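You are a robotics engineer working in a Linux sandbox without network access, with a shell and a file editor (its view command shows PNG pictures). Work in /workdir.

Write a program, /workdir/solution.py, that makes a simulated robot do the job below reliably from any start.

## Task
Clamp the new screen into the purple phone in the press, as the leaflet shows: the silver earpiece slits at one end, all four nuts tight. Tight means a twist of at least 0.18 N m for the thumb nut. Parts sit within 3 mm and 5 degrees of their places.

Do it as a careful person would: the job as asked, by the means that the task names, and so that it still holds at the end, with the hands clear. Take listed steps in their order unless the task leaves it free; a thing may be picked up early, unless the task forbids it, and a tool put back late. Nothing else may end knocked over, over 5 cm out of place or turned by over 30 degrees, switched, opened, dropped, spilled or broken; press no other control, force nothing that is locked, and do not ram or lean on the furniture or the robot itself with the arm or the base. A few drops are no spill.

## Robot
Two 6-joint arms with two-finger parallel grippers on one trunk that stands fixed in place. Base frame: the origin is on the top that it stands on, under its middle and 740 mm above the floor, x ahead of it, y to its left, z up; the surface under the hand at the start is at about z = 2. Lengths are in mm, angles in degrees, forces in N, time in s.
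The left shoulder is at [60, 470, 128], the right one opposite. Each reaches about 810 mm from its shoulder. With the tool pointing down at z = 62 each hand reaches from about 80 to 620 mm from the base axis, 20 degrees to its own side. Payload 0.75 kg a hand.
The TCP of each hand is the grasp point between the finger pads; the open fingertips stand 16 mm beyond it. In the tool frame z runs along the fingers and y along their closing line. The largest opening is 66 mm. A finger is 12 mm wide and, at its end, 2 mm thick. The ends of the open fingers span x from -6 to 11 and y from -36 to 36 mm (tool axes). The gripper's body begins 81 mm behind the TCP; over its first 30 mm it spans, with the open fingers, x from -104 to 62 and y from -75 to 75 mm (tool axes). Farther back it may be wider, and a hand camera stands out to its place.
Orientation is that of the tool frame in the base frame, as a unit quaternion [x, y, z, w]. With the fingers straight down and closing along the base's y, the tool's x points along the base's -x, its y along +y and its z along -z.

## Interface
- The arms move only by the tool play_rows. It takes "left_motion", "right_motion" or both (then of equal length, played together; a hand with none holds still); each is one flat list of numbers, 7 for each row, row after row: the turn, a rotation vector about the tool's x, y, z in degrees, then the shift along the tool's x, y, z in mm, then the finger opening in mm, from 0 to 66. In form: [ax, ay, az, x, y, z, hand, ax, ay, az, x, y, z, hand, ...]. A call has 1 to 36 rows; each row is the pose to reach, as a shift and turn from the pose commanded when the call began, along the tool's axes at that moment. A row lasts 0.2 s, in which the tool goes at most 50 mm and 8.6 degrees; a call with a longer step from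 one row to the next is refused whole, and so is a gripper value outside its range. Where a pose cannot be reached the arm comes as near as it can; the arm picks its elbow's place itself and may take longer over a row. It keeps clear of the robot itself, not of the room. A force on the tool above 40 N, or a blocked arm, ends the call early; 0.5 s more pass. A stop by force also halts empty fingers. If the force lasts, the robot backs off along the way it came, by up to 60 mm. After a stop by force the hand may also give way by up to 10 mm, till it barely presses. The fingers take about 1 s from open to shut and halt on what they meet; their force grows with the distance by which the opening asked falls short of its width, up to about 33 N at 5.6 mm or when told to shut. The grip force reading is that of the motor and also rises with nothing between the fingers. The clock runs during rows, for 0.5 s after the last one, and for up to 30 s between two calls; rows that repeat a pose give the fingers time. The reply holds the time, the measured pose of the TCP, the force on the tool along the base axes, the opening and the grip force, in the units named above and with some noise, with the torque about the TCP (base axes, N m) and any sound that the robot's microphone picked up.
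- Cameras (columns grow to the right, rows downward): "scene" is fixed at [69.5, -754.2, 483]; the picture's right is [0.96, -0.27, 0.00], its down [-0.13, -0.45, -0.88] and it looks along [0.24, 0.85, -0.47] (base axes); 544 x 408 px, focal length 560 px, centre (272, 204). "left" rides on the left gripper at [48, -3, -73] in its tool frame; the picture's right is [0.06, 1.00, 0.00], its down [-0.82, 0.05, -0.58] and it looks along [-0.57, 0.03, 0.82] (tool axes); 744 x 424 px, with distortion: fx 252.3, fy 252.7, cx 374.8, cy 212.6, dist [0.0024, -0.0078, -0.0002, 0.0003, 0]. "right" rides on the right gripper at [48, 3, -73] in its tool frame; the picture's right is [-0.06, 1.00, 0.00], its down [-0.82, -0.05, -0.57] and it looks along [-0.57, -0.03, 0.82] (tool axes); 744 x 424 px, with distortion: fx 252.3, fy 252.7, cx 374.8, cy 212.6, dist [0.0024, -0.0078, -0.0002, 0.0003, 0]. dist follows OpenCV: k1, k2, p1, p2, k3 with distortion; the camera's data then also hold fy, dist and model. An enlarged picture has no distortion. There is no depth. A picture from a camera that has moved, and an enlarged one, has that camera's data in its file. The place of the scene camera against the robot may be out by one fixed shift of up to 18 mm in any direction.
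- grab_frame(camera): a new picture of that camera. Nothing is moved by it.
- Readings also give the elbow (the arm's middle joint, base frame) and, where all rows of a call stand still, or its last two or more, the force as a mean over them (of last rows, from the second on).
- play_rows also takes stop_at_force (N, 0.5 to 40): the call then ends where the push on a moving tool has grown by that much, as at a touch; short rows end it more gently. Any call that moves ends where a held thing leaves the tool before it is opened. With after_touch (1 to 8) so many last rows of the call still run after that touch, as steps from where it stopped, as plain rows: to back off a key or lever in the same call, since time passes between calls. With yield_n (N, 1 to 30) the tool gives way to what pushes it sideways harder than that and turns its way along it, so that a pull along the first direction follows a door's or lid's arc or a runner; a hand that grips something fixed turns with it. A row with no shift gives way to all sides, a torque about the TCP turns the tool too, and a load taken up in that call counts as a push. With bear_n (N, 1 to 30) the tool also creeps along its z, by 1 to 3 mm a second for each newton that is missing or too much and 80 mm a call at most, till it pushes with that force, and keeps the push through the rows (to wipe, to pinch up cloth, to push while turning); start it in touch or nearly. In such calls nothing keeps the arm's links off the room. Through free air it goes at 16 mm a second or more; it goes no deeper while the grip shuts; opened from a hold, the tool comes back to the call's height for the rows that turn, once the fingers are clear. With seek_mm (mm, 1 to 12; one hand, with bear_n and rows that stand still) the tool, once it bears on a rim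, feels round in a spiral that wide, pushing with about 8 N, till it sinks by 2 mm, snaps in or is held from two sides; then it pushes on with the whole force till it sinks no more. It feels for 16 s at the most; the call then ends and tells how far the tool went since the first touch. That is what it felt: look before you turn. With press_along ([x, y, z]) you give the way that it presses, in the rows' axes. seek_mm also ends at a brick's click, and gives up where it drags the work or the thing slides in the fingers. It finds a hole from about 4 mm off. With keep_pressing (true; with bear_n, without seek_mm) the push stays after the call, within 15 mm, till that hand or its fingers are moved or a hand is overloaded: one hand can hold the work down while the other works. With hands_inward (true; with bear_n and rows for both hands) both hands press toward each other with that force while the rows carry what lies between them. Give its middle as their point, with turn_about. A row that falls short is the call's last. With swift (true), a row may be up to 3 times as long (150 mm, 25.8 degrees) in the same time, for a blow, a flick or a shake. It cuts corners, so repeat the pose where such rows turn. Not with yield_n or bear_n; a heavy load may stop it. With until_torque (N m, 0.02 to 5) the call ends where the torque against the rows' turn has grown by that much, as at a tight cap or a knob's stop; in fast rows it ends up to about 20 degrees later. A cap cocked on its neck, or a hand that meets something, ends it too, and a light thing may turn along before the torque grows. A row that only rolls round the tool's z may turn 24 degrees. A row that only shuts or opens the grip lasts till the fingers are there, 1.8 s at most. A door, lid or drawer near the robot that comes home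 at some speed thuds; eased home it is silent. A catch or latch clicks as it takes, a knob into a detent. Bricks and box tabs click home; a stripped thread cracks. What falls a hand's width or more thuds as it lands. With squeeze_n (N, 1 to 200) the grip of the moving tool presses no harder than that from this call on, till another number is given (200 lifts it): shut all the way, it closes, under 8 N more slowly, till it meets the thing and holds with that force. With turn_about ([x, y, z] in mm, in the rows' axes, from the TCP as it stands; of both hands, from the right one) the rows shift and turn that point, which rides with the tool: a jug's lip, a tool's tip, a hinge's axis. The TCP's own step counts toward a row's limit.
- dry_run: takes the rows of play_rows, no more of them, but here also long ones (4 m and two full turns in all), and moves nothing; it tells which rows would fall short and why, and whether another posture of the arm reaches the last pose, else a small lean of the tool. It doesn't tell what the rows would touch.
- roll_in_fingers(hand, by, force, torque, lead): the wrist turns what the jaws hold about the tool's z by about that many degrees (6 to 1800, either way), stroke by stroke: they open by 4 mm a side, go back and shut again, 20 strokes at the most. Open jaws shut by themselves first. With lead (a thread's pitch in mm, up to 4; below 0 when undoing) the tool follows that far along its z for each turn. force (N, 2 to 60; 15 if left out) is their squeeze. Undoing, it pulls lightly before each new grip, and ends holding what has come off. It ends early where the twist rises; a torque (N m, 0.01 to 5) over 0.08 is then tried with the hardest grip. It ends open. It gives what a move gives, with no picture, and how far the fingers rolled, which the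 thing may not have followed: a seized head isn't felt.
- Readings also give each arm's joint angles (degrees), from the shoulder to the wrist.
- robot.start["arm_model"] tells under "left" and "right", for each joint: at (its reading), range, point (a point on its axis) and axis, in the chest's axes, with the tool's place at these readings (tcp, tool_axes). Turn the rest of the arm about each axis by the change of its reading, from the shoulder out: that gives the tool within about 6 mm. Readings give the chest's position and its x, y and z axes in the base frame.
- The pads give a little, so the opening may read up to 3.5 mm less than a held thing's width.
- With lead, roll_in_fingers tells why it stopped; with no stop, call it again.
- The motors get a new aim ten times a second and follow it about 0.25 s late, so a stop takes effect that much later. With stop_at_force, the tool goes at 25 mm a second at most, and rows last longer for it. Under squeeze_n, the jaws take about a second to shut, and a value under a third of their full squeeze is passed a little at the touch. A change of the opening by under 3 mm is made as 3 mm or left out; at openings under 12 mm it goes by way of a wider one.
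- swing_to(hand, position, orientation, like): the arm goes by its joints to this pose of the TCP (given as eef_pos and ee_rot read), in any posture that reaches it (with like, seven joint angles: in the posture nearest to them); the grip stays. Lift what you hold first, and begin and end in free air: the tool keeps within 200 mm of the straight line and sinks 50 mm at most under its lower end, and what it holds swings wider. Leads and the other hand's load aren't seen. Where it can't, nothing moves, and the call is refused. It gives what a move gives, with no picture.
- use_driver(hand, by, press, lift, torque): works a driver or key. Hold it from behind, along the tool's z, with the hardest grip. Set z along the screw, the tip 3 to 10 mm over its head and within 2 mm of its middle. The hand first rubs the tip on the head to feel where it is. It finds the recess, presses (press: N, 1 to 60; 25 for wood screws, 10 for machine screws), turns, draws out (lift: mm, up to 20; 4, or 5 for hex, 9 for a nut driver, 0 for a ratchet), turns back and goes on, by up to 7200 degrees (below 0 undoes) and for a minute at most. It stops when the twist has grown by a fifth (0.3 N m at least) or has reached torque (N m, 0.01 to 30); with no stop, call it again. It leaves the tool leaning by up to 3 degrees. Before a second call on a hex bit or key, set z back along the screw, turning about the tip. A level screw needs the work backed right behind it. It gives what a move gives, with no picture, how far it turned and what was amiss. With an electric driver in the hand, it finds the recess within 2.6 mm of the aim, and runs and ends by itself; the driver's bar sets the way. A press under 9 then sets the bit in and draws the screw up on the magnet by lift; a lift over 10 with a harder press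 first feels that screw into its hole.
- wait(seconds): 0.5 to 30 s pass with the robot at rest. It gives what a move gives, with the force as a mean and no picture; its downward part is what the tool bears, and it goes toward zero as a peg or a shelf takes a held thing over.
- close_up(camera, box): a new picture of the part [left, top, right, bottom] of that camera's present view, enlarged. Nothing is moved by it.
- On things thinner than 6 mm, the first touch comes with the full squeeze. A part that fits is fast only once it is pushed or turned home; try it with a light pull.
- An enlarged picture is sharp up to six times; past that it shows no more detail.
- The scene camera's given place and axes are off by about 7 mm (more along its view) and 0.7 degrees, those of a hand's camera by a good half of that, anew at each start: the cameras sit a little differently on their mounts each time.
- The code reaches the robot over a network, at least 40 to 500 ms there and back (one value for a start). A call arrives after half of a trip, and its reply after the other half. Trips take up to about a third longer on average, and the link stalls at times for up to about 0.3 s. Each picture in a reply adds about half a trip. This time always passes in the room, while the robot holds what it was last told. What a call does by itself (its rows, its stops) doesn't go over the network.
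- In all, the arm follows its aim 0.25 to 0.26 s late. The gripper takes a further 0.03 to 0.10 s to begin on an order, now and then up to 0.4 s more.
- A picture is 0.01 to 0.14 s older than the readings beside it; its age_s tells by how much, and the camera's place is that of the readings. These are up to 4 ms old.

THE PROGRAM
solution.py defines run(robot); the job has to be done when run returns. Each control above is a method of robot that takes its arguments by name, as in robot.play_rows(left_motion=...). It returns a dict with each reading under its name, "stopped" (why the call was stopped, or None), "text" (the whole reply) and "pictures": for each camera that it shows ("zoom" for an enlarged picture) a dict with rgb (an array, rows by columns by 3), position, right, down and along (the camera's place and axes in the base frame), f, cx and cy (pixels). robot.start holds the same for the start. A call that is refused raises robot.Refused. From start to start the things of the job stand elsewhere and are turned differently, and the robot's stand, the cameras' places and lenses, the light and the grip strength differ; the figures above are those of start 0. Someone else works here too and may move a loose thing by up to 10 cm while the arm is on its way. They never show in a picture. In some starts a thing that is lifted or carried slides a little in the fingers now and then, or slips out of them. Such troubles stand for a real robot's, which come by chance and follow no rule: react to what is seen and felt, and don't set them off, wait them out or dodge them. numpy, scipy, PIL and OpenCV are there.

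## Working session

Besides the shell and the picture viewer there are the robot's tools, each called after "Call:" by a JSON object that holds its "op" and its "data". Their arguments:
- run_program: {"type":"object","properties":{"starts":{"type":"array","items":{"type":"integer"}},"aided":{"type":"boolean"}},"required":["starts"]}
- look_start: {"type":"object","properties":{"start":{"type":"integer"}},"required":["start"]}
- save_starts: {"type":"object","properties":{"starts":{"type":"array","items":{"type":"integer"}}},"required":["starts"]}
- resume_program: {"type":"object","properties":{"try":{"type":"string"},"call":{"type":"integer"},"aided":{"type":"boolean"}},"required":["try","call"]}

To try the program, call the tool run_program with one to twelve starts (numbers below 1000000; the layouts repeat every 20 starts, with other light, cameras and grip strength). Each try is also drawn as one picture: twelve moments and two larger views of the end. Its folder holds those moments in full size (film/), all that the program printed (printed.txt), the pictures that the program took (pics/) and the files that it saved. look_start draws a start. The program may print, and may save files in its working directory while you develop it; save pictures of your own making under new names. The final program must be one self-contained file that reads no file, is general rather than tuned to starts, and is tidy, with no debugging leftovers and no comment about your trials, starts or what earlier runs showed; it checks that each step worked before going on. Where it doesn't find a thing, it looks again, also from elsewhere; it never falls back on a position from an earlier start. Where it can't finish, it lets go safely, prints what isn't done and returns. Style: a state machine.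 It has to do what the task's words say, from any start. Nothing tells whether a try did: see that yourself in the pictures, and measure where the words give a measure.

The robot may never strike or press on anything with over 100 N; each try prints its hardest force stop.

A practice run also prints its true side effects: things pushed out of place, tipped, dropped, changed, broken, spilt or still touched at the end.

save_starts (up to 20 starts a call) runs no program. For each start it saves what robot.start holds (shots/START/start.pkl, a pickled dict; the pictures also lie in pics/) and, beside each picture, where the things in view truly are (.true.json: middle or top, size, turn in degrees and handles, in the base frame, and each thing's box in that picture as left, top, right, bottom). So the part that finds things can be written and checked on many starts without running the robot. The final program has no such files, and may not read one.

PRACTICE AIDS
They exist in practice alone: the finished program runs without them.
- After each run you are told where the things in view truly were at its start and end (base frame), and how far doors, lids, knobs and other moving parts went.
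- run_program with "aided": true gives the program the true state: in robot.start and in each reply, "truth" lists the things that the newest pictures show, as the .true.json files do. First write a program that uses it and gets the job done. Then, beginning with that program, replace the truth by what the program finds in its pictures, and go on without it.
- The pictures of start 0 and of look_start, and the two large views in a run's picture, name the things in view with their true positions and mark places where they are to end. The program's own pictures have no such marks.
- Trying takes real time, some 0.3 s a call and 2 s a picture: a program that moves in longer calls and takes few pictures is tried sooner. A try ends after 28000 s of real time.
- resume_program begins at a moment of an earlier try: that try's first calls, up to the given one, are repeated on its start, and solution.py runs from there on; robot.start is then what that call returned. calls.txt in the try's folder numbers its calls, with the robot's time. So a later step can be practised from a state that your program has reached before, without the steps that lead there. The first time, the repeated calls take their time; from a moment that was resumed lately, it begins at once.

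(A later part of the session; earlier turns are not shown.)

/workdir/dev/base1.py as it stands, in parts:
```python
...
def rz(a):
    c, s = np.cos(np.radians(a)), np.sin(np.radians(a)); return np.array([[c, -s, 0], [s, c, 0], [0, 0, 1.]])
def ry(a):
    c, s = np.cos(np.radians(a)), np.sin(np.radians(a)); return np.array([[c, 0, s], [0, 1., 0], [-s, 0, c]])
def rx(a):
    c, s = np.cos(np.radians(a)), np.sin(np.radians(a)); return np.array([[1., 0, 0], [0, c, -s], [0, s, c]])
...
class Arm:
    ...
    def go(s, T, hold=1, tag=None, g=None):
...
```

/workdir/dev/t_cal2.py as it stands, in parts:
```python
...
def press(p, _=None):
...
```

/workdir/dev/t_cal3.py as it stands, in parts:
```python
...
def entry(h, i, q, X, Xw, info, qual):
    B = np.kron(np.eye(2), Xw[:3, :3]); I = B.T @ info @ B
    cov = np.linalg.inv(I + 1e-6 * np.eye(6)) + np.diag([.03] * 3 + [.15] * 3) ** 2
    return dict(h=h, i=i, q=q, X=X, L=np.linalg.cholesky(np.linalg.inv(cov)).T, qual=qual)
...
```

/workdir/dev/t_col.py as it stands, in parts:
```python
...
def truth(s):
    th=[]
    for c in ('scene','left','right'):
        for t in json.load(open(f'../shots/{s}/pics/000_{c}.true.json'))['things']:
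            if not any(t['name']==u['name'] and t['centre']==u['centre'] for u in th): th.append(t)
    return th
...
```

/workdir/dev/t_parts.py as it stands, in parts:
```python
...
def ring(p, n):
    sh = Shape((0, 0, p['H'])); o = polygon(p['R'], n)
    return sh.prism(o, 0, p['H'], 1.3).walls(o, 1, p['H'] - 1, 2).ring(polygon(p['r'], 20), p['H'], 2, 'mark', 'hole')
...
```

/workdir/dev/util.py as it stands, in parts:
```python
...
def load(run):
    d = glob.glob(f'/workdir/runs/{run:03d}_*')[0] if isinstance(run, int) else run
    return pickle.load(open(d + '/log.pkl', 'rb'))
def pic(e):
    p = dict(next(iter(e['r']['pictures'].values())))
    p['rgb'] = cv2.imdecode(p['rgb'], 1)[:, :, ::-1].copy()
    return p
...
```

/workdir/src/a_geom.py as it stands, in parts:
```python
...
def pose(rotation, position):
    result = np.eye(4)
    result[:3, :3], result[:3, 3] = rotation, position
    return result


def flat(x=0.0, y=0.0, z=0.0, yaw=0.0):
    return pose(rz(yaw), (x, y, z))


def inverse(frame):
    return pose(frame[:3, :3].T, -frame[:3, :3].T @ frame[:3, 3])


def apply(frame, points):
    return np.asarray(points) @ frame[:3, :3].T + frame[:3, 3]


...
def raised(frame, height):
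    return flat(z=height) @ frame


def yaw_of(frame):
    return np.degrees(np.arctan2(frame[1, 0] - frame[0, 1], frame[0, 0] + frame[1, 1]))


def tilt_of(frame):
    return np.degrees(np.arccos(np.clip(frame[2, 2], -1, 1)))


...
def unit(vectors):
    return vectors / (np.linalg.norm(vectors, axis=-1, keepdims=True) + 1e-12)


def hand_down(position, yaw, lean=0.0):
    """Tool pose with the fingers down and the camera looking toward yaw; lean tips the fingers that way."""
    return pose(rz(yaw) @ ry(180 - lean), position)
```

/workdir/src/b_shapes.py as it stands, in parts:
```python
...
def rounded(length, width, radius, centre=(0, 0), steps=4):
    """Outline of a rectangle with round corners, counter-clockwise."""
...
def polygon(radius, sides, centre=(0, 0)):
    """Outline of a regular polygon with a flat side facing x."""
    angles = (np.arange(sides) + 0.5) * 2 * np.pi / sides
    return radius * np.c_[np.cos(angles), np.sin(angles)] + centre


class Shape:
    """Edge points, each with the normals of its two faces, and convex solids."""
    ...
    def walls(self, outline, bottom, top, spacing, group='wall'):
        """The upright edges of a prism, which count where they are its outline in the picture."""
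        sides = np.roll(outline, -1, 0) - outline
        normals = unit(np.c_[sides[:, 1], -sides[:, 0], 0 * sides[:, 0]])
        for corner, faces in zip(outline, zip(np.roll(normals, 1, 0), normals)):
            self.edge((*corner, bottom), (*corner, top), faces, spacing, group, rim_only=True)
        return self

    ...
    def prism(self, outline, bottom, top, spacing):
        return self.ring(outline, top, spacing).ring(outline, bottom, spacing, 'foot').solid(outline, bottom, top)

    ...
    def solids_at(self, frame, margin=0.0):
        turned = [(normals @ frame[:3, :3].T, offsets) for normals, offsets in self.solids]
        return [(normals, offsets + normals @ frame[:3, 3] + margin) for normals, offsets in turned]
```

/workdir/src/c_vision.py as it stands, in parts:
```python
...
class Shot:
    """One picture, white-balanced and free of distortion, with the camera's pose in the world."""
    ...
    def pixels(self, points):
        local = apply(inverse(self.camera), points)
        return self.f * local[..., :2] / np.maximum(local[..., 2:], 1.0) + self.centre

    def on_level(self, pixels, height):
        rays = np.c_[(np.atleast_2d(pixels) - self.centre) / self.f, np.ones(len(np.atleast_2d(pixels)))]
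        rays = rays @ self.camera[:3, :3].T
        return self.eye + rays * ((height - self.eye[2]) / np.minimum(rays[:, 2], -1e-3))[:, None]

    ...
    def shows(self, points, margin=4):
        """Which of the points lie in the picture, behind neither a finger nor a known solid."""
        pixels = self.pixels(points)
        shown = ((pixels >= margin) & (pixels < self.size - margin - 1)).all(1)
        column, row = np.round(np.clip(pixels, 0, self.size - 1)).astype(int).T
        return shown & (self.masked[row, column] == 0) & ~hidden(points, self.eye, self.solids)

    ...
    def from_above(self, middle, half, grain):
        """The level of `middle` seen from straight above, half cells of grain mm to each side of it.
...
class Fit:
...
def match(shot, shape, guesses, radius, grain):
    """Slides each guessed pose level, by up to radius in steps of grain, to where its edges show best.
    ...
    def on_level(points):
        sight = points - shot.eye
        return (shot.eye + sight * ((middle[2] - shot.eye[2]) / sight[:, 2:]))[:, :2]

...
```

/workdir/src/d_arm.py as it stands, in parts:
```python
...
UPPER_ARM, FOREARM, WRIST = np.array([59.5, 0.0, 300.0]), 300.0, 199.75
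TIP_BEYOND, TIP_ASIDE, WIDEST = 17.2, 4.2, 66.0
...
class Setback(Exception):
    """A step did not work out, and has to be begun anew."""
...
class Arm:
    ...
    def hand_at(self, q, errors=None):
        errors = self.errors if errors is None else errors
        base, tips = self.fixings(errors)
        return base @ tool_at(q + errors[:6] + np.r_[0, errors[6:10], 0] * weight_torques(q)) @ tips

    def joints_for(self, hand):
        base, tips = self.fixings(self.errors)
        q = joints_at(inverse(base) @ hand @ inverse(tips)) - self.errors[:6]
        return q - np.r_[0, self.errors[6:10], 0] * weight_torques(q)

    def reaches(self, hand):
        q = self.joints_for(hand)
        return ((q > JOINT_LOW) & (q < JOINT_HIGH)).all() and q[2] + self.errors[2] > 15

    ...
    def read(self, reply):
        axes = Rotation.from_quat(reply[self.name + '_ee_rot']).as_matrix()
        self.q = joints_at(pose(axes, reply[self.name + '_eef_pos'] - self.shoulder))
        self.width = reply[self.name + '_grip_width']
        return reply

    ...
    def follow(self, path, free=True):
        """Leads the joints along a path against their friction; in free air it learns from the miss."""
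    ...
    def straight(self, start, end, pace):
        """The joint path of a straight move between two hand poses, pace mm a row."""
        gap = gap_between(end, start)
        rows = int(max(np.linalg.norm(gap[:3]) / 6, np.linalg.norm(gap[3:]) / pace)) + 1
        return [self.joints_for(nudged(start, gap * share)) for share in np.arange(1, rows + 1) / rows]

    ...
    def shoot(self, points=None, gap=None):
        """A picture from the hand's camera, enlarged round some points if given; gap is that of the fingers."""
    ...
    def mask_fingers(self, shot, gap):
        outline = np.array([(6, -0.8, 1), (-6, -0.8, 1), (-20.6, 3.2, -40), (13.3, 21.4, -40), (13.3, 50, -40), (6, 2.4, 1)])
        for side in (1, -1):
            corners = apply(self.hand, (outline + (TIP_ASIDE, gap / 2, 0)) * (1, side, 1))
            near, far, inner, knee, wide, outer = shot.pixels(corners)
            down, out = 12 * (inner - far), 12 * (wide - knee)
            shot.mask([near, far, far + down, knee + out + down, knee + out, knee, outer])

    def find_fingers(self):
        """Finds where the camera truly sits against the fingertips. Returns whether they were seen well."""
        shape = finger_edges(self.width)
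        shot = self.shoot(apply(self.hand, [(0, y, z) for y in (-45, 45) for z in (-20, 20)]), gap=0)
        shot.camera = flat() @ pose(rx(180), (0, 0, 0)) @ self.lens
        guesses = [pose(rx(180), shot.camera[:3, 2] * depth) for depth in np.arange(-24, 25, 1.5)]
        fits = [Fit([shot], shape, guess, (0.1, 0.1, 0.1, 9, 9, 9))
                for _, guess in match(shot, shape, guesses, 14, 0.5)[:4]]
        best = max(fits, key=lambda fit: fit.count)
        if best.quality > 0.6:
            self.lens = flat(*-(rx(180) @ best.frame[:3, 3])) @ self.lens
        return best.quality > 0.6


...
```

```bash
cd /workdir/src; python3 - <<'E'
s=open('/workdir/src/d_arm.py').read()
s=s.replace("shot.camera = flat() @ pose(rx(180), (0, 0, 0)) @ self.lens","shot.camera = pose(rx(180), (0, 0, 0)) @ self.lens")
open('/workdir/src/d_arm.py','w').write(s)
E
cat > e_parts.py <<'E'
# ---------------------------------------------------------------------------------------------
# The press and the parts. The press's frame lies in the middle of its top face, y along its length.
# ---------------------------------------------------------------------------------------------

PRESS_TOP, BOLT_TOP = 18.0, 49.65
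CORNERS = ((1, 1), (-1, 1), (-1, -1), (1, -1))
BOLTS = [(46.0 * x, 32.0 * y) for x, y in CORNERS]
PEGS = [(37.8 * x, 70.8 * y) for x, y in CORNERS]


def press_shape():
    shape = Shape().prism(rounded(129.5, 199.5, 5.3, steps=3), -15.5, -0.7, 6)
    shape.ring(rounded(59.67, 125.46, 6.3, steps=3), 0, 4, 'line')
    for bolt, peg in zip(BOLTS, PEGS):
        shape.ring(polygon(2.08, 10, bolt), BOLT_TOP, 2, 'mark', 'bolt').solid(polygon(2.9, 8, bolt), 0, 48)
        shape.walls(polygon(3.02, 24, bolt), 35, 47.3, 3, 'bolt').ring(rounded(3.73, 3.73, 0, peg), 8.7, 1.5, 'mark', 'peg')
    return shape


def stop_shape():
    outline = np.array([(7.0, 7), (-20, 7), (-20, -7), (-7, -7), (-7, -20), (7, -20)])
    shape = Shape((-6.5, -6.5, 11)).ring(outline, 11, 1.5).ring(outline, 0, 3, 'foot')
    shape.ring(rounded(6.63, 6.63, 0), 11, 1.5, 'mark')
    return shape.solid(rounded(27, 14, 0, (-6.5, 0)), 0, 11).solid(rounded(14, 27, 0, (0, -6.5)), 0, 11)


def slab_shape(length, width, height, radius):
    return Shape((0, 0, height)).prism(rounded(length, width, radius), 0, height, 3)


def phone_shape():
    outline = rounded(126, 60.1, 7.2)
    shape = Shape((0, 0, 8)).ring(outline, 8, 3).ring(outline, 1.9, 4, 'foot').solid(outline, 0, 5.6)
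    shape.ring(rounded(66, 43.6, 2, (-6.45, 0), 1), 5.8, 4, 'mark')
    return shape.ring(rounded(4.15, 18, 2, (54.37, 0), 2), 5.8, 2, 'mark', 'slit')


def screen_shape():
    return slab_shape(123, 56.9, 3, 5.8).ring(rounded(4.2, 18.5, 2, (54.3, 0), 2), 3, 2, 'mark', 'slit')


def plate_shape():
    outline, knob = rounded(120, 116, 0), polygon(16, 24)
    shape = Shape((0, 0, 10)).ring(outline, 10, 5).ring(outline, 0, 5, 'foot')
    for x, y in BOLTS:
        shape.ring(polygon(4.2, 12, (y, x)), 10, 3, 'mark')
    return shape.ring(knob, 33.5, 4).ring(knob, 19, 4, 'foot').solid(knob, 19, 33.5)


def ring_shape(radius, sides, bottom, top, hole):
    outline = polygon(radius, sides)
    shape = Shape((0, 0, top)).prism(outline, bottom, top, 1.3).walls(outline, bottom + 1, top - 1, 2)
    return shape.ring(polygon(hole, 20), top, 2, 'mark')


def yellow(view):
    red, green, blue = cv2.split(view)
    return (blue < 0.5 * red) & (green > 0.55 * red) & (red > 60)


def red(view):
    return (view[..., 0] > 1.8 * view[..., 1]) & (view[..., 0] > 50)


def blue(view):
    return (view[..., 2] > 1.6 * view[..., 0]) & (view[..., 2] > 60)


def purple(view):
    return (view[..., 2] > 1.2 * view[..., 1]) & (view[..., 0] > 1.05 * view[..., 1]) & (view[..., 2] > 45)


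def dark(view):
    return view.max(2) < 90


def pierced(view):
    """Small dark spots in something white."""
    filled = cv2.morphologyEx(view[..., 2], cv2.MORPH_CLOSE, np.ones((7, 7), np.uint8))
    return (filled > 135) & (view[..., 2] < 0.62 * filled)


class Kind:
    """One kind of part: how it looks, how it is held and where it goes.

    sign: (test of the colour, its height, blur in mm, least share) by which it is spotted from above.
    period: the turn after which it fits its place again.
    holds: (x, y, yaw) of the grips; tips: how far over its underside the fingertips go.
    places: its poses in the press; entry: how far over its place it meets what guides it.
    """

    def __init__(self, name, shape, sign, period, holds, width, tips, places, entry, squeeze=20, lean=20):
        self.name, self.shape, self.sign, self.period = name, shape, sign, period
        self.width, self.tips, self.places, self.entry, self.squeeze = width, tips, places, entry, squeeze
        self.round = period < 90
        self.grips = [(hand_down((x, y, tips + 0.12 * abs(tilt)), yaw, tilt), abs(tilt))
                      for x, y, yaw in holds for tilt in (0, 4, -4, 10, -10, 20, -20) if abs(tilt) <= lean]

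    def turned(self, frame, yaw):
        """The frame turned about the middle of the shape."""
        return frame @ flat(*self.shape.middle, yaw) @ flat(*-self.shape.middle)

    def box(self, frame, margin):
        """The corners of a box round the part."""
        low, high = self.shape.points.min(0), self.shape.points.max(0)
        return apply(frame, list(itertools.product(*zip(low - (margin, margin, 0), high + (margin, margin, 0)))))


ACROSS = [(0, 0, 0), (0, 0, 180)]
ALL_ROUND = [(0, 0, yaw) for yaw in range(0, 360, 30)]
STOP = Kind('corner stop', stop_shape(), (yellow, 11, 7, 0.4), 360,
            [(0, -6.5, 0), (0, -6.5, 180), (-6.5, 0, 90), (-6.5, 0, 270)], 27, 3.0,
            [flat(*peg, 0, 90 * k) for k, peg in enumerate(PEGS)], 9.0)
BASE_PAD = Kind('base pad', slab_shape(125, 59, 5, 6.7), (red, 8, 25, 0.4), 180,
                ACROSS, 59, 1.0, [flat(yaw=-90)], 11.0, squeeze=12, lean=10)
PHONE = Kind('phone', phone_shape(), (purple, 8, 45, 0.02), 360,
             ACROSS, 60, 2.5, [flat(z=5, yaw=-90)], 6.0, lean=10)
SCREEN = Kind('screen', screen_shape(), (dark, 8, 25, 0.4), 360,
              ACROSS, 57, 1.0, [flat(z=10.8, yaw=-90)], 2.2, squeeze=12, lean=4)
TOP_PAD = Kind('top pad', slab_shape(120, 55.9, 8, 6.75), (blue, 10, 25, 0.4), 180,
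               ACROSS, 56, 2.5, [flat(z=13.8, yaw=-90)], 2.0, squeeze=12)
PLATE = Kind('pressure plate', plate_shape(), (dark, 32, 9, 0.55), 180,
             ALL_ROUND, 32, 20.0, [flat(z=21.8, yaw=-90)], BOLT_TOP - 21.8, squeeze=30)
SPACER = Kind('spacer', ring_shape(9, 20, 0, 10, 3.64), (pierced, 12, 3, 0.12), 30,
              ALL_ROUND, 18, 2.5, [flat(*bolt, 31.8) for bolt in BOLTS], BOLT_TOP - 31.8)
NUT = Kind('thumb nut', ring_shape(13, 12, 4, 14, 3.35), STOP.sign, 30,
           ALL_ROUND, 25, 4.5, [flat(*bolt, 41.8) for bolt in BOLTS], BOLT_TOP - 41.8)
LEAFLET_ORDER = (STOP, BASE_PAD, PHONE, SCREEN, TOP_PAD, PLATE, SPACER, NUT)
PRESS = press_shape()


class Part:
    """A part that has been found. Once it is in the press, its frame is kept in the press's frame."""

    def __init__(self, kind, frame):
        self.kind, self.frame, self.place = kind, frame, None

    def frame_in(self, press):
        return self.frame if self.place is None else press @ self.frame

    def covers(self, spot, press, margin):
        local, points = apply(inverse(self.frame_in(press)), spot)[:2], self.kind.shape.points[:, :2]
        return ((local > points.min(0) - margin) & (local < points.max(0) + margin)).all()


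def locate(shot, kind, guess, radius, turn, spread=(4, 4, 6, 4, 4, 4)):
    """Finds a part within radius and turn of a guess. Returns the best fit, which may be a poor one."""
    small = kind.shape.radius < 30
    step = 6 if small else 3
    reach = min(turn, kind.period / 2)
    guesses = [kind.turned(guess, yaw) for yaw in step * np.arange(-(reach // step), reach // step + 1)]
    matches = match(shot, kind.shape, guesses, radius, 0.6 if small else 1.2)
    starts = [frame for _, frame in matches[:3]]
    if turn > 90 and 'slit' in kind.shape.group:
        starts.append(kind.turned(starts[0], 180))
    return max((Fit([shot], kind.shape, start, spread) for start in starts), key=lambda fit: fit.count * fit.quality)
E
cat > f_bench.py <<'E'
# ---------------------------------------------------------------------------------------------
# The bench: what stands where, and which poses of the hands are free
# ---------------------------------------------------------------------------------------------

# The work station, from the table top under the middle of the press.
MAT_LOW, MAT_HIGH, MAT_COLOUR = np.array([-89, -310]), np.array([221, 310]), np.array([160, 150, 127])
LEAFLET = np.array([(238, -212, 0), (238, 222, 0), (391, 222, 275), (391, -212, 275)], float)
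BOTTLES = (((63, -392), 24, 100), ((7, -452), 20, 70), ((-27, -395), 20, 50))
SIDE_WALL = 590.0

TRAVEL_HEIGHT = 115.0


def column(centre, radii, heights):
    return np.concatenate([np.c_[polygon(np.interp(z, heights, radii), 32, centre), np.full(32, z)]
                           for z in np.arange(heights[0], heights[-1] + 1, 10)])


def hand_boxes(gap):
    """Boxes (low, high) round one half of a hand, in x, distance from the middle and height over the tips."""
    levels = (0, 5, 10, 16, 24, 34, 46, 70, 97)
    boxes = [((min(-6, -1 - 0.364 * top), gap / 2 - 3, bottom),
              (max(11, 9.2 + 0.183 * top), gap / 2 + 2.5 + 0.474 * top * (1.35 if top > 50 else 1), top))
             for bottom, top in zip(levels, levels[1:])]
    boxes += [((20, 0, 65), (85, 35, 135)), ((-108, 0, 97), (62, 75, 140)), ((-60, 0, 140), (60, 60, 250))]
    return np.array(boxes, float).transpose(1, 0, 2)


def clearance(hand, gap, points):
    """How near the hand comes to the points that are higher than its fingertips."""
    points = points[(points[:, 2] > hand[2, 3] - 0.5) & (np.abs(points[:, :2] - hand[:2, 3]) < 190).all(1)]
    local = apply(inverse(hand), points) * (1, 1, -1)
    local[:, 1] = np.abs(local[:, 1])
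    low, high = hand_boxes(gap)
    outside = np.maximum(low - local[:, None], local[:, None] - high).clip(0)
    return np.sqrt((outside ** 2).sum(2).min(initial=1e4))


class Bench:
    """The press, the parts found so far and the furniture round them."""

    def __init__(self, arms, press):
        self.arms, self.press, self.parts, self.risers = arms, press, [], []

    @property
    def origin(self):
        return self.press[:3, 3] * (1, 1, 0)

    def loose(self, kind):
        return [part for part in self.parts if part.kind is kind and part.place is None]

    def open_places(self, kind):
        taken = [part.place for part in self.parts if part.kind is kind]
        return [place for place in range(len(kind.places)) if place not in taken]

    def missing(self, kind):
        return len(self.open_places(kind)) - len(self.loose(kind))

    # Room for the hands

    def obstacles(self, without=None):
        across, up = np.meshgrid(np.linspace(0, 1, 44), np.linspace(0, 1, 30))
        leaflet = LEAFLET[0] + np.outer(across, LEAFLET[1] - LEAFLET[0]) + np.outer(up, LEAFLET[3] - LEAFLET[0])
        points = [leaflet + self.origin, apply(self.press, PRESS.points), column((0, 0), (65, 65, 50), (0, 50, 400))]
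        points += [column(centre, (radius, radius), (0, top)) + self.origin for centre, radius, top in BOTTLES]
        points += [column(arm.shoulder[:2], (110, 110, 72, 72), (0, 15, 80, 200)) for arm in self.arms]
        points += [apply(part.frame_in(self.press), part.kind.shape.points) for part in self.parts if part is not without]
        return np.concatenate(points + self.risers)

    def allows(self, arm, hand):
        """Whether the arm reaches the pose with its elbow clear of the side wall."""
        q = arm.joints_for(hand)
        corner = arm.shoulder + rz(q[0]) @ ry(q[1]) @ (0, 0, UPPER_ARM[2])
        return arm.reaches(hand) and corner[1] + 55 < self.origin[1] + SIDE_WALL

    def nearest_allowed(self, arm, hand):
        """The pose itself, or else the nearest one on the line to the shoulder that is allowed."""
        outward = unit((hand[:3, 3] - arm.shoulder) * (1, 1, 0))
        for shift in (0, -4, -8, -15, 15, -25, 30, -40, 60, -60, 90, -90, 120, -130):
            if self.allows(arm, flat(*(shift * outward)) @ hand):
                return flat(*(shift * outward)) @ hand
        raise Setback(f'the {arm.name} arm has no way over a place')

    def travel(self, arm, hand):
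        """Takes the hand up, over everything on the bench, and down to a pose."""
        obstacles = self.obstacles()
        for height in (TRAVEL_HEIGHT, 160, 220, 290):
            ends = [self.nearest_allowed(arm, raised(end, max(height - end[2, 3], 0))) for end in (arm.hand, hand)]
            first, last = (arm.joints_for(end) for end in ends)
            way = np.linspace(first, last, 3 + int(np.abs(last - first).max() / 6))
            if all(clearance(arm.hand_at(q), WIDEST, obstacles) > 10 for q in way[1:-1]):
                break
        arm.follow(arm.straight(arm.hand, ends[0], 25) + list(way[1:]) + arm.straight(ends[1], hand, 25))

    def park(self, arm):
        rest = hand_down(arm.shoulder + (300, 0, 110), 0)
        if np.linalg.norm(arm.hand[:3, 3] - rest[:3, 3]) > 30:
            self.travel(arm, rest)

    def take_over(self, arm):
        """Gets the other arm out of this one's way."""
        for other in self.arms:
            if other is not arm:
                self.park(other)

    # Looking

    def solids(self, press, without=None, margin=0.0):
        """What hides other things: the parts, with the press where it is seen."""
        return [solid for part in self.parts if part is not without
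                for solid in part.kind.shape.solids_at(part.frame_in(press), margin)]

    def balance(self, arm, shots):
        """Sets a camera's colours so that the mat looks as it should."""
        spots = np.array([(x, y, 2) for x in range(MAT_LOW[0] + 9, MAT_HIGH[0], 12)
                          for y in range(MAT_LOW[1] + 9, MAT_HIGH[1], 12) if abs(x) > 80 or abs(y) > 115]) + self.origin
        colours = np.concatenate([shot.colours(shot.pixels(spots))[shot.shows(spots)] for shot in shots])
        arm.gain = arm.gain * MAT_COLOUR / np.median(colours, 0)

    def spots(self, shot, sign):
        """The places in a shot that bear the sign of a part."""
        test, height, blur, least = sign
        grain, half, middle = 1.5, 280, self.origin + (66, 0, height)
        view, known = shot.from_above(middle, half, grain)
        y, x = (np.indices(known.shape) - half) * grain + middle[1::-1, None, None]
        known &= np.hypot(x - shot.eye[0], y - shot.eye[1]) < 1.3 * shot.eye[2]
        known &= (np.abs(x - middle[0]) < 270) & (y > middle[1] - 385) & (np.hypot(x, y) > 70)
        for arm in self.arms:
            known &= np.hypot(x - arm.shoulder[0], y - arm.shoulder[1]) > 112
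        if test is dark:
            known &= (np.abs(x - self.origin[0]) > 75) | (np.abs(y - self.origin[1]) > 110)
        leaflet = (shot.on_level(shot.pixels(LEAFLET + self.origin), height)[:, :2] - middle[:2]) / grain + half
        shade = cv2.fillPoly(np.zeros(known.shape, np.uint8), [leaflet.clip(-2e4, 2e4).astype(np.int32)], 1)
        share = cv2.GaussianBlur((test(view) & known & (shade == 0)).astype(np.float32), (0, 0), blur / grain)
        peaks = np.argwhere((share > least) & (share >= cv2.dilate(share, np.ones((11, 11), np.uint8))))
        return [np.array([x[row, col], y[row, col], height]) for row, col in peaks[:12]]

    def survey(self, arm):
        """Adds the parts that the hand's camera sees from where it is."""
        overview = arm.shoot()
        for kinds in ((BASE_PAD,), (TOP_PAD,), (PHONE,), (SCREEN,), (PLATE,), (STOP, NUT), (SPACER,)):
            if any(self.missing(kind) > 0 for kind in kinds):
                for spot in self.spots(overview, kinds[0].sign):
                    if not any(part.covers(spot, self.press, 4) for part in self.parts):
                        self.identify(arm, kinds, spot)

    def identify(self, arm, kinds, spot):
        """Looks closely at a spot, and adds the part that lies there if it is of one of the kinds."""
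        size = kinds[0].shape.radius
        radius = 8 + 0.3 * size
        shot = arm.shoot(spot + (size + radius) * np.array(list(itertools.product((-1, 1), (-1, 1), (0,)))))
        shot.solids = PRESS.solids_at(self.press)
        found = []
        for kind in kinds:
            fit = locate(shot, kind, flat(*(spot - kind.shape.middle)[:2], 3), radius, 180)
            whole = shot.shows(apply(fit.frame, kind.shape.points)).mean() > 0.75
            if whole and fit.quality > 0.62 and tilt_of(fit.frame) < 15 and -6 < fit.frame[2, 3] < 16:
                found.append((fit.quality, kind, fit.frame))
        if found:
            _, kind, frame = max(found, key=lambda entry: entry[0])
            self.parts.append(Part(kind, frame))

    def look_over(self, spot, turn=0):
        """Surveys the bench round a spot with the nearer arm, looking outward but for the given turn."""
        arm = min(self.arms, key=lambda arm: np.linalg.norm(arm.shoulder[:2] - spot[:2]))
        away = spot[:2] - arm.shoulder[:2]
        yaw = np.degrees(np.arctan2(away[1], away[0])) + turn
        hand = hand_down((*spot[:2], 230), yaw) @ flat(x=40)
        self.take_over(arm)
        arm.opening = 14
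        self.travel(arm, self.nearest_allowed(arm, hand))
        self.survey(arm)
E
cd ../dev; sed -i 's/\[a-d\]_/[a-g]_/' lib.py
cat > t_survey.py <<'E'
from t_cal2 import *
from t_col import truth
import time
out=pickle.load(open('../tmp/station.pkl','rb'))
class FA:
    def __init__(s,h): s.shoulder=np.array([60,470*(1 if h=='left' else -1),128.]); s.gain=np.ones(3); s.name=h
for st in out:
    L = load(f'../runs/007_start{st}'); WP,vs=out[st]; arms={h:FA(h) for h in('left','right')}
    B=Bench(list(arms.values()), flat(*WP[:2,3],18,yaw_of(WP)-90)); th=truth(st)
    def mk(h,i,cam,tips):
        s=Shot(pic(L[i]),arms[h].gain,raised(cam,2)); mask_fingers(s,raised(tips,2),66); return s
    for h in arms: B.balance(arms[h],[mk(*v) for v in vs if v[0]==h])
    for v in vs:
        if v[2][2,3]<260: continue
        s=mk(*v); t0=time.time(); line=[]
        for k in (BASE_PAD,TOP_PAD,PHONE,SCREEN,PLATE,STOP,SPACER):
            for sp in B.spots(s,k.sign):
                t=min(th,key=lambda t:np.linalg.norm(np.array(t['centre'][:2])-sp[:2])); d=np.linalg.norm(np.array(t['centre'][:2])-sp[:2])
                line.append(f"{k.name.split()[-1][:3]}>{t['name'].split()[-1][:3]}:{d:.0f}" if (k.name.split()[-1][:3]!=t['name'].split()[-1][:3] and not(k is STOP and 'nut' in t['name']) and not (k is PHONE and 'body' in t['name'])) or d>12 else '.')
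        print(st,v[0][0],v[1],round(time.time()-t0,1),' '.join(line))
E
python3 t_survey.py
```

```text
0 l 4 0.3 . pho>bod:37 scr>bod:15 pla>pad:68 pla>sto:69 pla>sto:89 pla>bod:18 . sto>sto:12 . spa>bod:44 spa>bod:46 . . spa>bod:71 spa>bod:71
0 l 7 0.3 pad>pad:30 pho>bod:48 pla>sto:70 . . spa>bod:45 spa>bod:47 .
0 l 22 0.3 . scr>scr:13 pla>scr:24 sto>nut:87 . . . . . . . . . . spa>scr:53 spa>spa:120 spa>spa:183 spa>bod:52 .
0 l 34 0.3 pad>pad:30 pho>bod:53 . pla>scr:20 pla>scr:40 sto>nut:87 . . . . . . . spa>scr:52 . spa>bod:52
0 r 49 0.3 . . pla>spa:30 pla>scr:30 pla>scr:15 . . .
0 r 52 0.3 . pla>scr:63 pla>spa:40 pla>spa:39 . . . . . .
0 r 67 0.3 pad>pad:31 . . pla>scr:7 . . . . . . . .
0 r 79 0.3 . . pho>bod:61 scr>scr:35 pla>scr:32 sto>nut:87 . . . . spa>pad:53 spa>pad:39 spa>pad:44 spa>pad:59 . . . . . .
1 l 4 0.3 . scr>scr:50 pla>scr:66 pla>spa:32 pla>spa:38 pla>sto:136 . . . . spa>bod:48 spa>bod:50 . . spa>bod:68
1 l 7 0.3 . pho>bod:33 pla>pad:64 pla>spa:48 pla>spa:29 pla>bod:23 . . . . . spa>bod:48 spa>bod:50 .
1 l 22 0.3 . pho>bod:36 scr>bod:5 pla>scr:31 pla>scr:51 pla>pad:43 pla>bod:11 sto>nut:88 . . . . . . spa>spa:166 spa>nut:6 spa>bod:52 spa>bod:53
1 l 34 0.3 . pad>pad:15 pho>bod:53 . pla>scr:37 pla>bod:29 sto>nut:88 . . . spa>nut:44 spa>nut:42 . . spa>bod:56 spa>bod:52 .
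1 r 49 0.3 . . . pla>nut:74 pla>nut:73 pla>nut:72 pla>nut:71 pla>nut:70 pla>nut:69 pla>nut:68 pla>scr:15 .
1 r 52 0.3 pad>pad:26 scr>scr:29 . pla>nut:102 pla>nut:71 pla>scr:45 sto>nut:91 .
1 r 67 0.3 . . . pla>scr:18 pla>scr:14 . . . . spa>pad:60 spa>nut:8 . spa>spa:191
1 r 79 0.3 . pad>pad:32 pho>bod:64 . scr>bod:4 pla>scr:21 pla>bod:24 sto>nut:90 . . . . spa>pla:49 . spa>bod:59
3 l 4 0.3 pad>pad:27 pad>pad:28 . pla>scr:31 . . . . . . .
3 l 7 0.3 . pho>bod:34 scr>bod:4 pla>scr:63 pla>bod:31 . sto>sto:12 . . . . . . . . spa>bod:51
3 l 22 0.3 . pad>pad:29 scr>scr:41 pla>pla:17 pla>scr:44 . spa>pad:30 spa>nut:4 spa>sto:188 spa>sto:115 . . . .
3 l 34 0.3 . pad>pad:16 scr>scr:30 . pla>scr:29 pla>scr:56 sto>nut:63 . . spa>pad:56 .
3 r 49 0.3 . pla>nut:45 pla>nut:63 sto>nut:63 .
3 r 52 0.3 pad>pad:30 . pla>nut:136 .
3 r 67 0.3 scr>scr:13 . pla>scr:34 sto>nut:61 . . .
3 r 79 0.3 . . . . pla>scr:18 . . sto>sto:18 . .
6 l 4 0.3 pad>pad:29 scr>scr:30 pla>scr:29 pla>scr:56 pla>bod:10 . . . . . . . . spa>spa:13 spa>bod:52 spa>bod:53 spa>bod:67
6 l 7 0.3 . pho>bod:41 pla>scr:83 . . . . . spa>bod:51 spa>bod:51
6 l 22 0.3 . . pho>bod:51 scr>scr:41 scr>bod:10 . pla>scr:28 pla>bod:25 sto>pad:75 sto>nut:13 . . . . sto>sto:16 spa>pad:33 spa>pad:35 spa>pad:33 spa>pad:34 spa>pad:33 spa>pad:34 spa>pad:33 spa>pad:34 spa>pad:32 spa>pad:34 spa>pad:32 spa>pad:34
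6 l 34 0.3 . . . pla>scr:10 sto>pad:75 . . . . . .
6 r 49 0.3 pad>pad:22 scr>scr:28 . pla>pla:93 pla>pla:94 pla>pla:95 pla>pla:96 pla>pla:97 pla>pla:98 pla>pla:100 pla>pla:101 pla>pla:102 pla>pla:103 pla>pla:104 .
6 r 52 0.3 pad>pad:17 . pla>nut:61 pla>pla:96 .
6 r 67 0.3 pad>pad:29 . pla>scr:14 . . . spa>pad:39 . . spa>spa:74 spa>sto:79
6 r 79 0.3 . . pho>bod:65 . . pla>scr:19 pla>bod:56 sto>pad:73 . . . . . .
7 l 4 0.3 pad>pad:32 scr>scr:19 pla>scr:17 pla>scr:41 pla>bod:17 . . . . spa>scr:58 . . spa>bod:57 spa>bod:56
7 l 7 0.3 pad>pad:13 pho>bod:21 scr>scr:24 scr>bod:3 pla>scr:56 pla>bod:12 . . . . . . . . .
7 l 22 0.3 . pad>pad:35 pho>bod:31 scr>scr:37 pla>scr:42 pla>scr:41 pla>bod:31 . . . . spa>nut:56 spa>nut:55 spa>nut:4 spa>sto:167 spa>sto:165 spa>sto:93 . . .
7 l 34 0.3 . . . pla>scr:14 sto>nut:54 . . spa>pad:51 .
7 r 49 0.3 . pla>scr:70 pla>scr:100 sto>nut:56 sto>nut:14
7 r 52 0.3 pad>pad:44 . pla>pla:100
7 r 67 0.3 pad>pad:36 . pla>scr:9 sto>nut:53 . . .
7 r 79 0.3 . . . . pla>scr:10 . . sto>sto:16 spa>pad:40 spa>pla:56 spa>pad:31 .
12 l 4 0.3 . pla>scr:71 pla>spa:20 pla>spa:21 pla>spa:22 pla>spa:22 pla>spa:23 pla>spa:24 pla>spa:26 pla>spa:27 pla>spa:28 pla>spa:29 pla>spa:30 sto>nut:14 . . sto>sto:14 . . . spa>bod:48 spa>bod:45 . . spa>spa:15
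12 l 7 0.3 . pho>bod:34 pla>pad:65 pla>spa:18 pla>spa:30 pla>bod:23 . . . . . spa>bod:48 spa>bod:45 .
12 l 22 0.3 . pho>bod:23 . scr>bod:8 pla>scr:26 pla>bod:10 sto>nut:95 . . . . spa>sto:197 spa>nut:2 spa>nut:3 spa>sto:127 . spa>bod:52 spa>bod:50 .
12 l 34 0.3 . pad>pad:25 pho>bod:39 . pla>scr:32 pla>bod:24 . . . . . . . .
12 r 49 0.3 . . pla>pad:117 pla>pad:106 pla>scr:96 pla>scr:18 pla>scr:17 pla>scr:16 pla>scr:15 sto>nut:107 .
12 r 52 0.3 . scr>scr:28 . pla>pad:129 pla>scr:36 .
12 r 67 0.3 . . pla>pla:20 pla>scr:14 pla>scr:13 pla>scr:19 . . . spa>sto:160 . .
12 r 79 0.3 . pad>pad:25 pho>bod:61 . scr>bod:6 pla>scr:9 pla>scr:22 pla>bod:22 sto>nut:107 . . . . spa>bod:54 spa>bod:52
```

```bash
cd /workdir/src; python3 - <<'E'
s=open('f_bench.py').read()
a=s.index("    def spots(self, shot, sign):"); b=s.index("    def survey(self, arm):")
s=s[:a]+'''    def spots(self, shot, sign):
        """The middles of the patches in a shot that have a part's colour and size."""
        test, height, least, most = sign
        grain, half, middle = 1.5, 280, self.origin + (66, 0, height)
        view, known = shot.from_above(middle, half, grain)
        y, x = (np.indices(known.shape) - half) * grain + middle[1::-1, None, None]
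        known &= np.hypot(x - shot.eye[0], y - shot.eye[1]) < 1.3 * shot.eye[2]
        known &= (np.abs(x - middle[0]) < 270) & (y > middle[1] - 385) & (np.hypot(x, y) > 70)
        for arm in self.arms:
            known &= np.hypot(x - arm.shoulder[0], y - arm.shoulder[1]) > 112
        known = known.astype(np.uint8)
        for cover in [LEAFLET + self.origin] + [apply(self.press, PRESS.points[PRESS.group != 'bolt'])] * (test is dark):
            cells = (shot.on_level(shot.pixels(cover), height)[:, :2] - middle[:2]) / grain + half
            cv2.fillConvexPoly(known, cv2.convexHull(cells.clip(-2e4, 2e4).astype(np.int32)), 0)
        brush = cv2.getStructuringElement(cv2.MORPH_ELLIPSE, (1 + 2 * int(0.2 * np.sqrt(least) / grain),) * 2)
        patches = cv2.morphologyEx(test(view) & known, cv2.MORPH_OPEN, brush)
        _, _, sizes, centres = cv2.connectedComponentsWithStats(patches)
        return [middle + (*(centre - half) * grain, 0) for size, centre in zip(sizes[1:, 4], centres[1:])
                if least < size * grain ** 2 < most]

'''+s[b:]
open('f_bench.py','w').write(s)
s=open('e_parts.py').read()
a=s.index("def purple"); b=s.index("def dark")
s=s[:a]+s[b:]
for o,n in [("(yellow, 11, 7, 0.4)","(yellow, 11, 200, 2200)"),("(red, 8, 25, 0.4)","(red, 10, 4500, 12000)"),("(purple, 8, 45, 0.02)","(dark, 8, 1700, 4200)"),("(dark, 8, 25, 0.4)","(dark, 10, 3500, 11000)"),("(blue, 10, 25, 0.4)","(blue, 10, 4500, 12000)"),("(dark, 32, 9, 0.55)","(dark, 32, 550, 1900)"),("(pierced, 12, 3, 0.12)","(pierced, 12, 8, 110)"),
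 ("sign: (test of the colour, its height, blur in mm, least share) by which it is spotted from above.","sign: (test of the colour, height, least and most area) of the patch by which it is spotted."),("view.max(2) < 90","view.max(2) < 100")]:
    assert o in s,o; s=s.replace(o,n)
open('e_parts.py','w').write(s)
E
cd ../dev; python3 t_survey.py
```

```text
0 l 4 0.3 . pho>scr:61 pho>sto:86 pho>bod:15 . . . .
0 l 7 0.3 pad>pad:29 pla>pad:58 pla>sto:30 . . .
0 l 22 0.3 . pho>scr:13 pla>pad:70 sto>nut:86 . . . . . . . spa>scr:52 spa>spa:119 spa>spa:184 spa>bod:52 .
0 l 34 0.3 pad>pad:14 scr>scr:12 sto>nut:86 . . . . . . . spa>scr:53 . spa>bod:52
0 r 49 0.3 . . . . .
0 r 52 0.3 . . .
0 r 67 0.3 . . . . . . . . .
0 r 79 0.3 . . scr>scr:37 sto>nut:86 . . . . . . .
1 l 4 0.3 . pho>scr:51 pho>sto:128 pla>sto:162 pla>bod:20 . . . spa>bod:49 . . spa>bod:69
1 l 7 0.2 . pla>pad:66 pla>bod:23 . . . . . spa>bod:50 .
1 l 22 0.3 . pho>scr:22 . pla>scr:31 sto>nut:89 . . . . . spa>spa:164 spa>nut:5
1 l 34 0.3 . pad>pad:15 . pla>bod:29 sto>nut:89 . . . spa>nut:43 . . . .
1 r 49 0.3 . . . .
1 r 52 0.3 pho>scr:27 scr>scr:27 . sto>nut:91 .
1 r 67 0.3 . . . . . . spa>pad:59 spa>nut:8 . spa>spa:191
1 r 79 0.3 . . . sto>nut:90 . . . . spa>pla:49 . spa>bod:58
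3 l 4 0.3 . . . . . . spa>spa:13 . .
3 l 7 0.2 . . pla>pad:53 . . . . . . . spa>bod:48
3 l 22 0.2 . pho>scr:41 . spa>pad:29 spa>nut:4 spa>sto:188 spa>sto:115 . . .
3 l 34 0.2 . pad>pad:16 pho>scr:27 . pla>pad:67 sto>nut:63 . . spa>pad:56 .
3 r 49 0.2 . sto>nut:63 .
3 r 52 0.2 . .
3 r 67 0.3 . . sto>nut:62 . . .
3 r 79 0.2 . . . . . . sto>sto:17 . .
6 l 4 0.3 . scr>scr:32 pla>spa:130 . . . . . . spa>spa:14 . spa>spa:14 spa>bod:66
6 l 7 0.3 . pla>scr:81 . . . . .
6 l 22 0.3 . . pho>scr:39 . pla>pla:12 sto>pad:76 sto>nut:13 . . . . sto>sto:16 spa>nut:5 spa>spa:35 spa>spa:106 spa>bod:47
6 l 34 0.3 . . . sto>pad:75 . . . . . .
6 r 49 0.2 pho>scr:28 . .
6 r 52 0.3 pad>pad:13 . pla>nut:60 .
6 r 67 0.3 . . . spa>pad:39 . spa>spa:74 spa>sto:78
6 r 79 0.3 . . pho>pad:53 . . pla>bod:57 sto>pad:74 . . . . .
7 l 4 0.2 pho>scr:19 scr>scr:19 pla>pla:190 pla>bod:16 . . . . spa>scr:59 . .
7 l 7 0.2 . . scr>scr:25 . . . . . . . .
7 l 22 0.2 . pho>scr:38 . . . . spa>nut:55 spa>nut:5 spa>sto:165 spa>sto:167 spa>sto:93 . .
7 l 34 0.2 . . . sto>nut:54 . . spa>pad:51 .
7 r 49 0.2 . sto>nut:57 sto>nut:14
7 r 52 0.2 .
7 r 67 0.2 . sto>nut:53 . .
7 r 79 0.3 . . . . . . sto>sto:17 spa>pad:41 spa>pla:56 spa>pad:30 .
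12 l 4 0.2 . pho>scr:57 . sto>nut:15 . . sto>sto:13 . . spa>bod:48 spa>bod:45 . . spa>spa:12 spa>spa:16
12 l 7 0.2 . . pla>pad:65 pla>bod:26 . . . . . spa>bod:48 spa>bod:45 . .
12 l 22 0.2 . pho>scr:12 . sto>nut:96 . . . . spa>sto:197 spa>nut:3 spa>sto:127 . .
12 l 34 0.2 . . pla>bod:24 . . . . . . .
12 r 49 0.2 . . sto>nut:107 .
12 r 52 0.2 . pho>scr:26 . .
12 r 67 0.2 . . pla>pla:19 . . . spa>sto:160 .
12 r 79 0.2 . . . sto>nut:106 . . . . spa>bod:53
```

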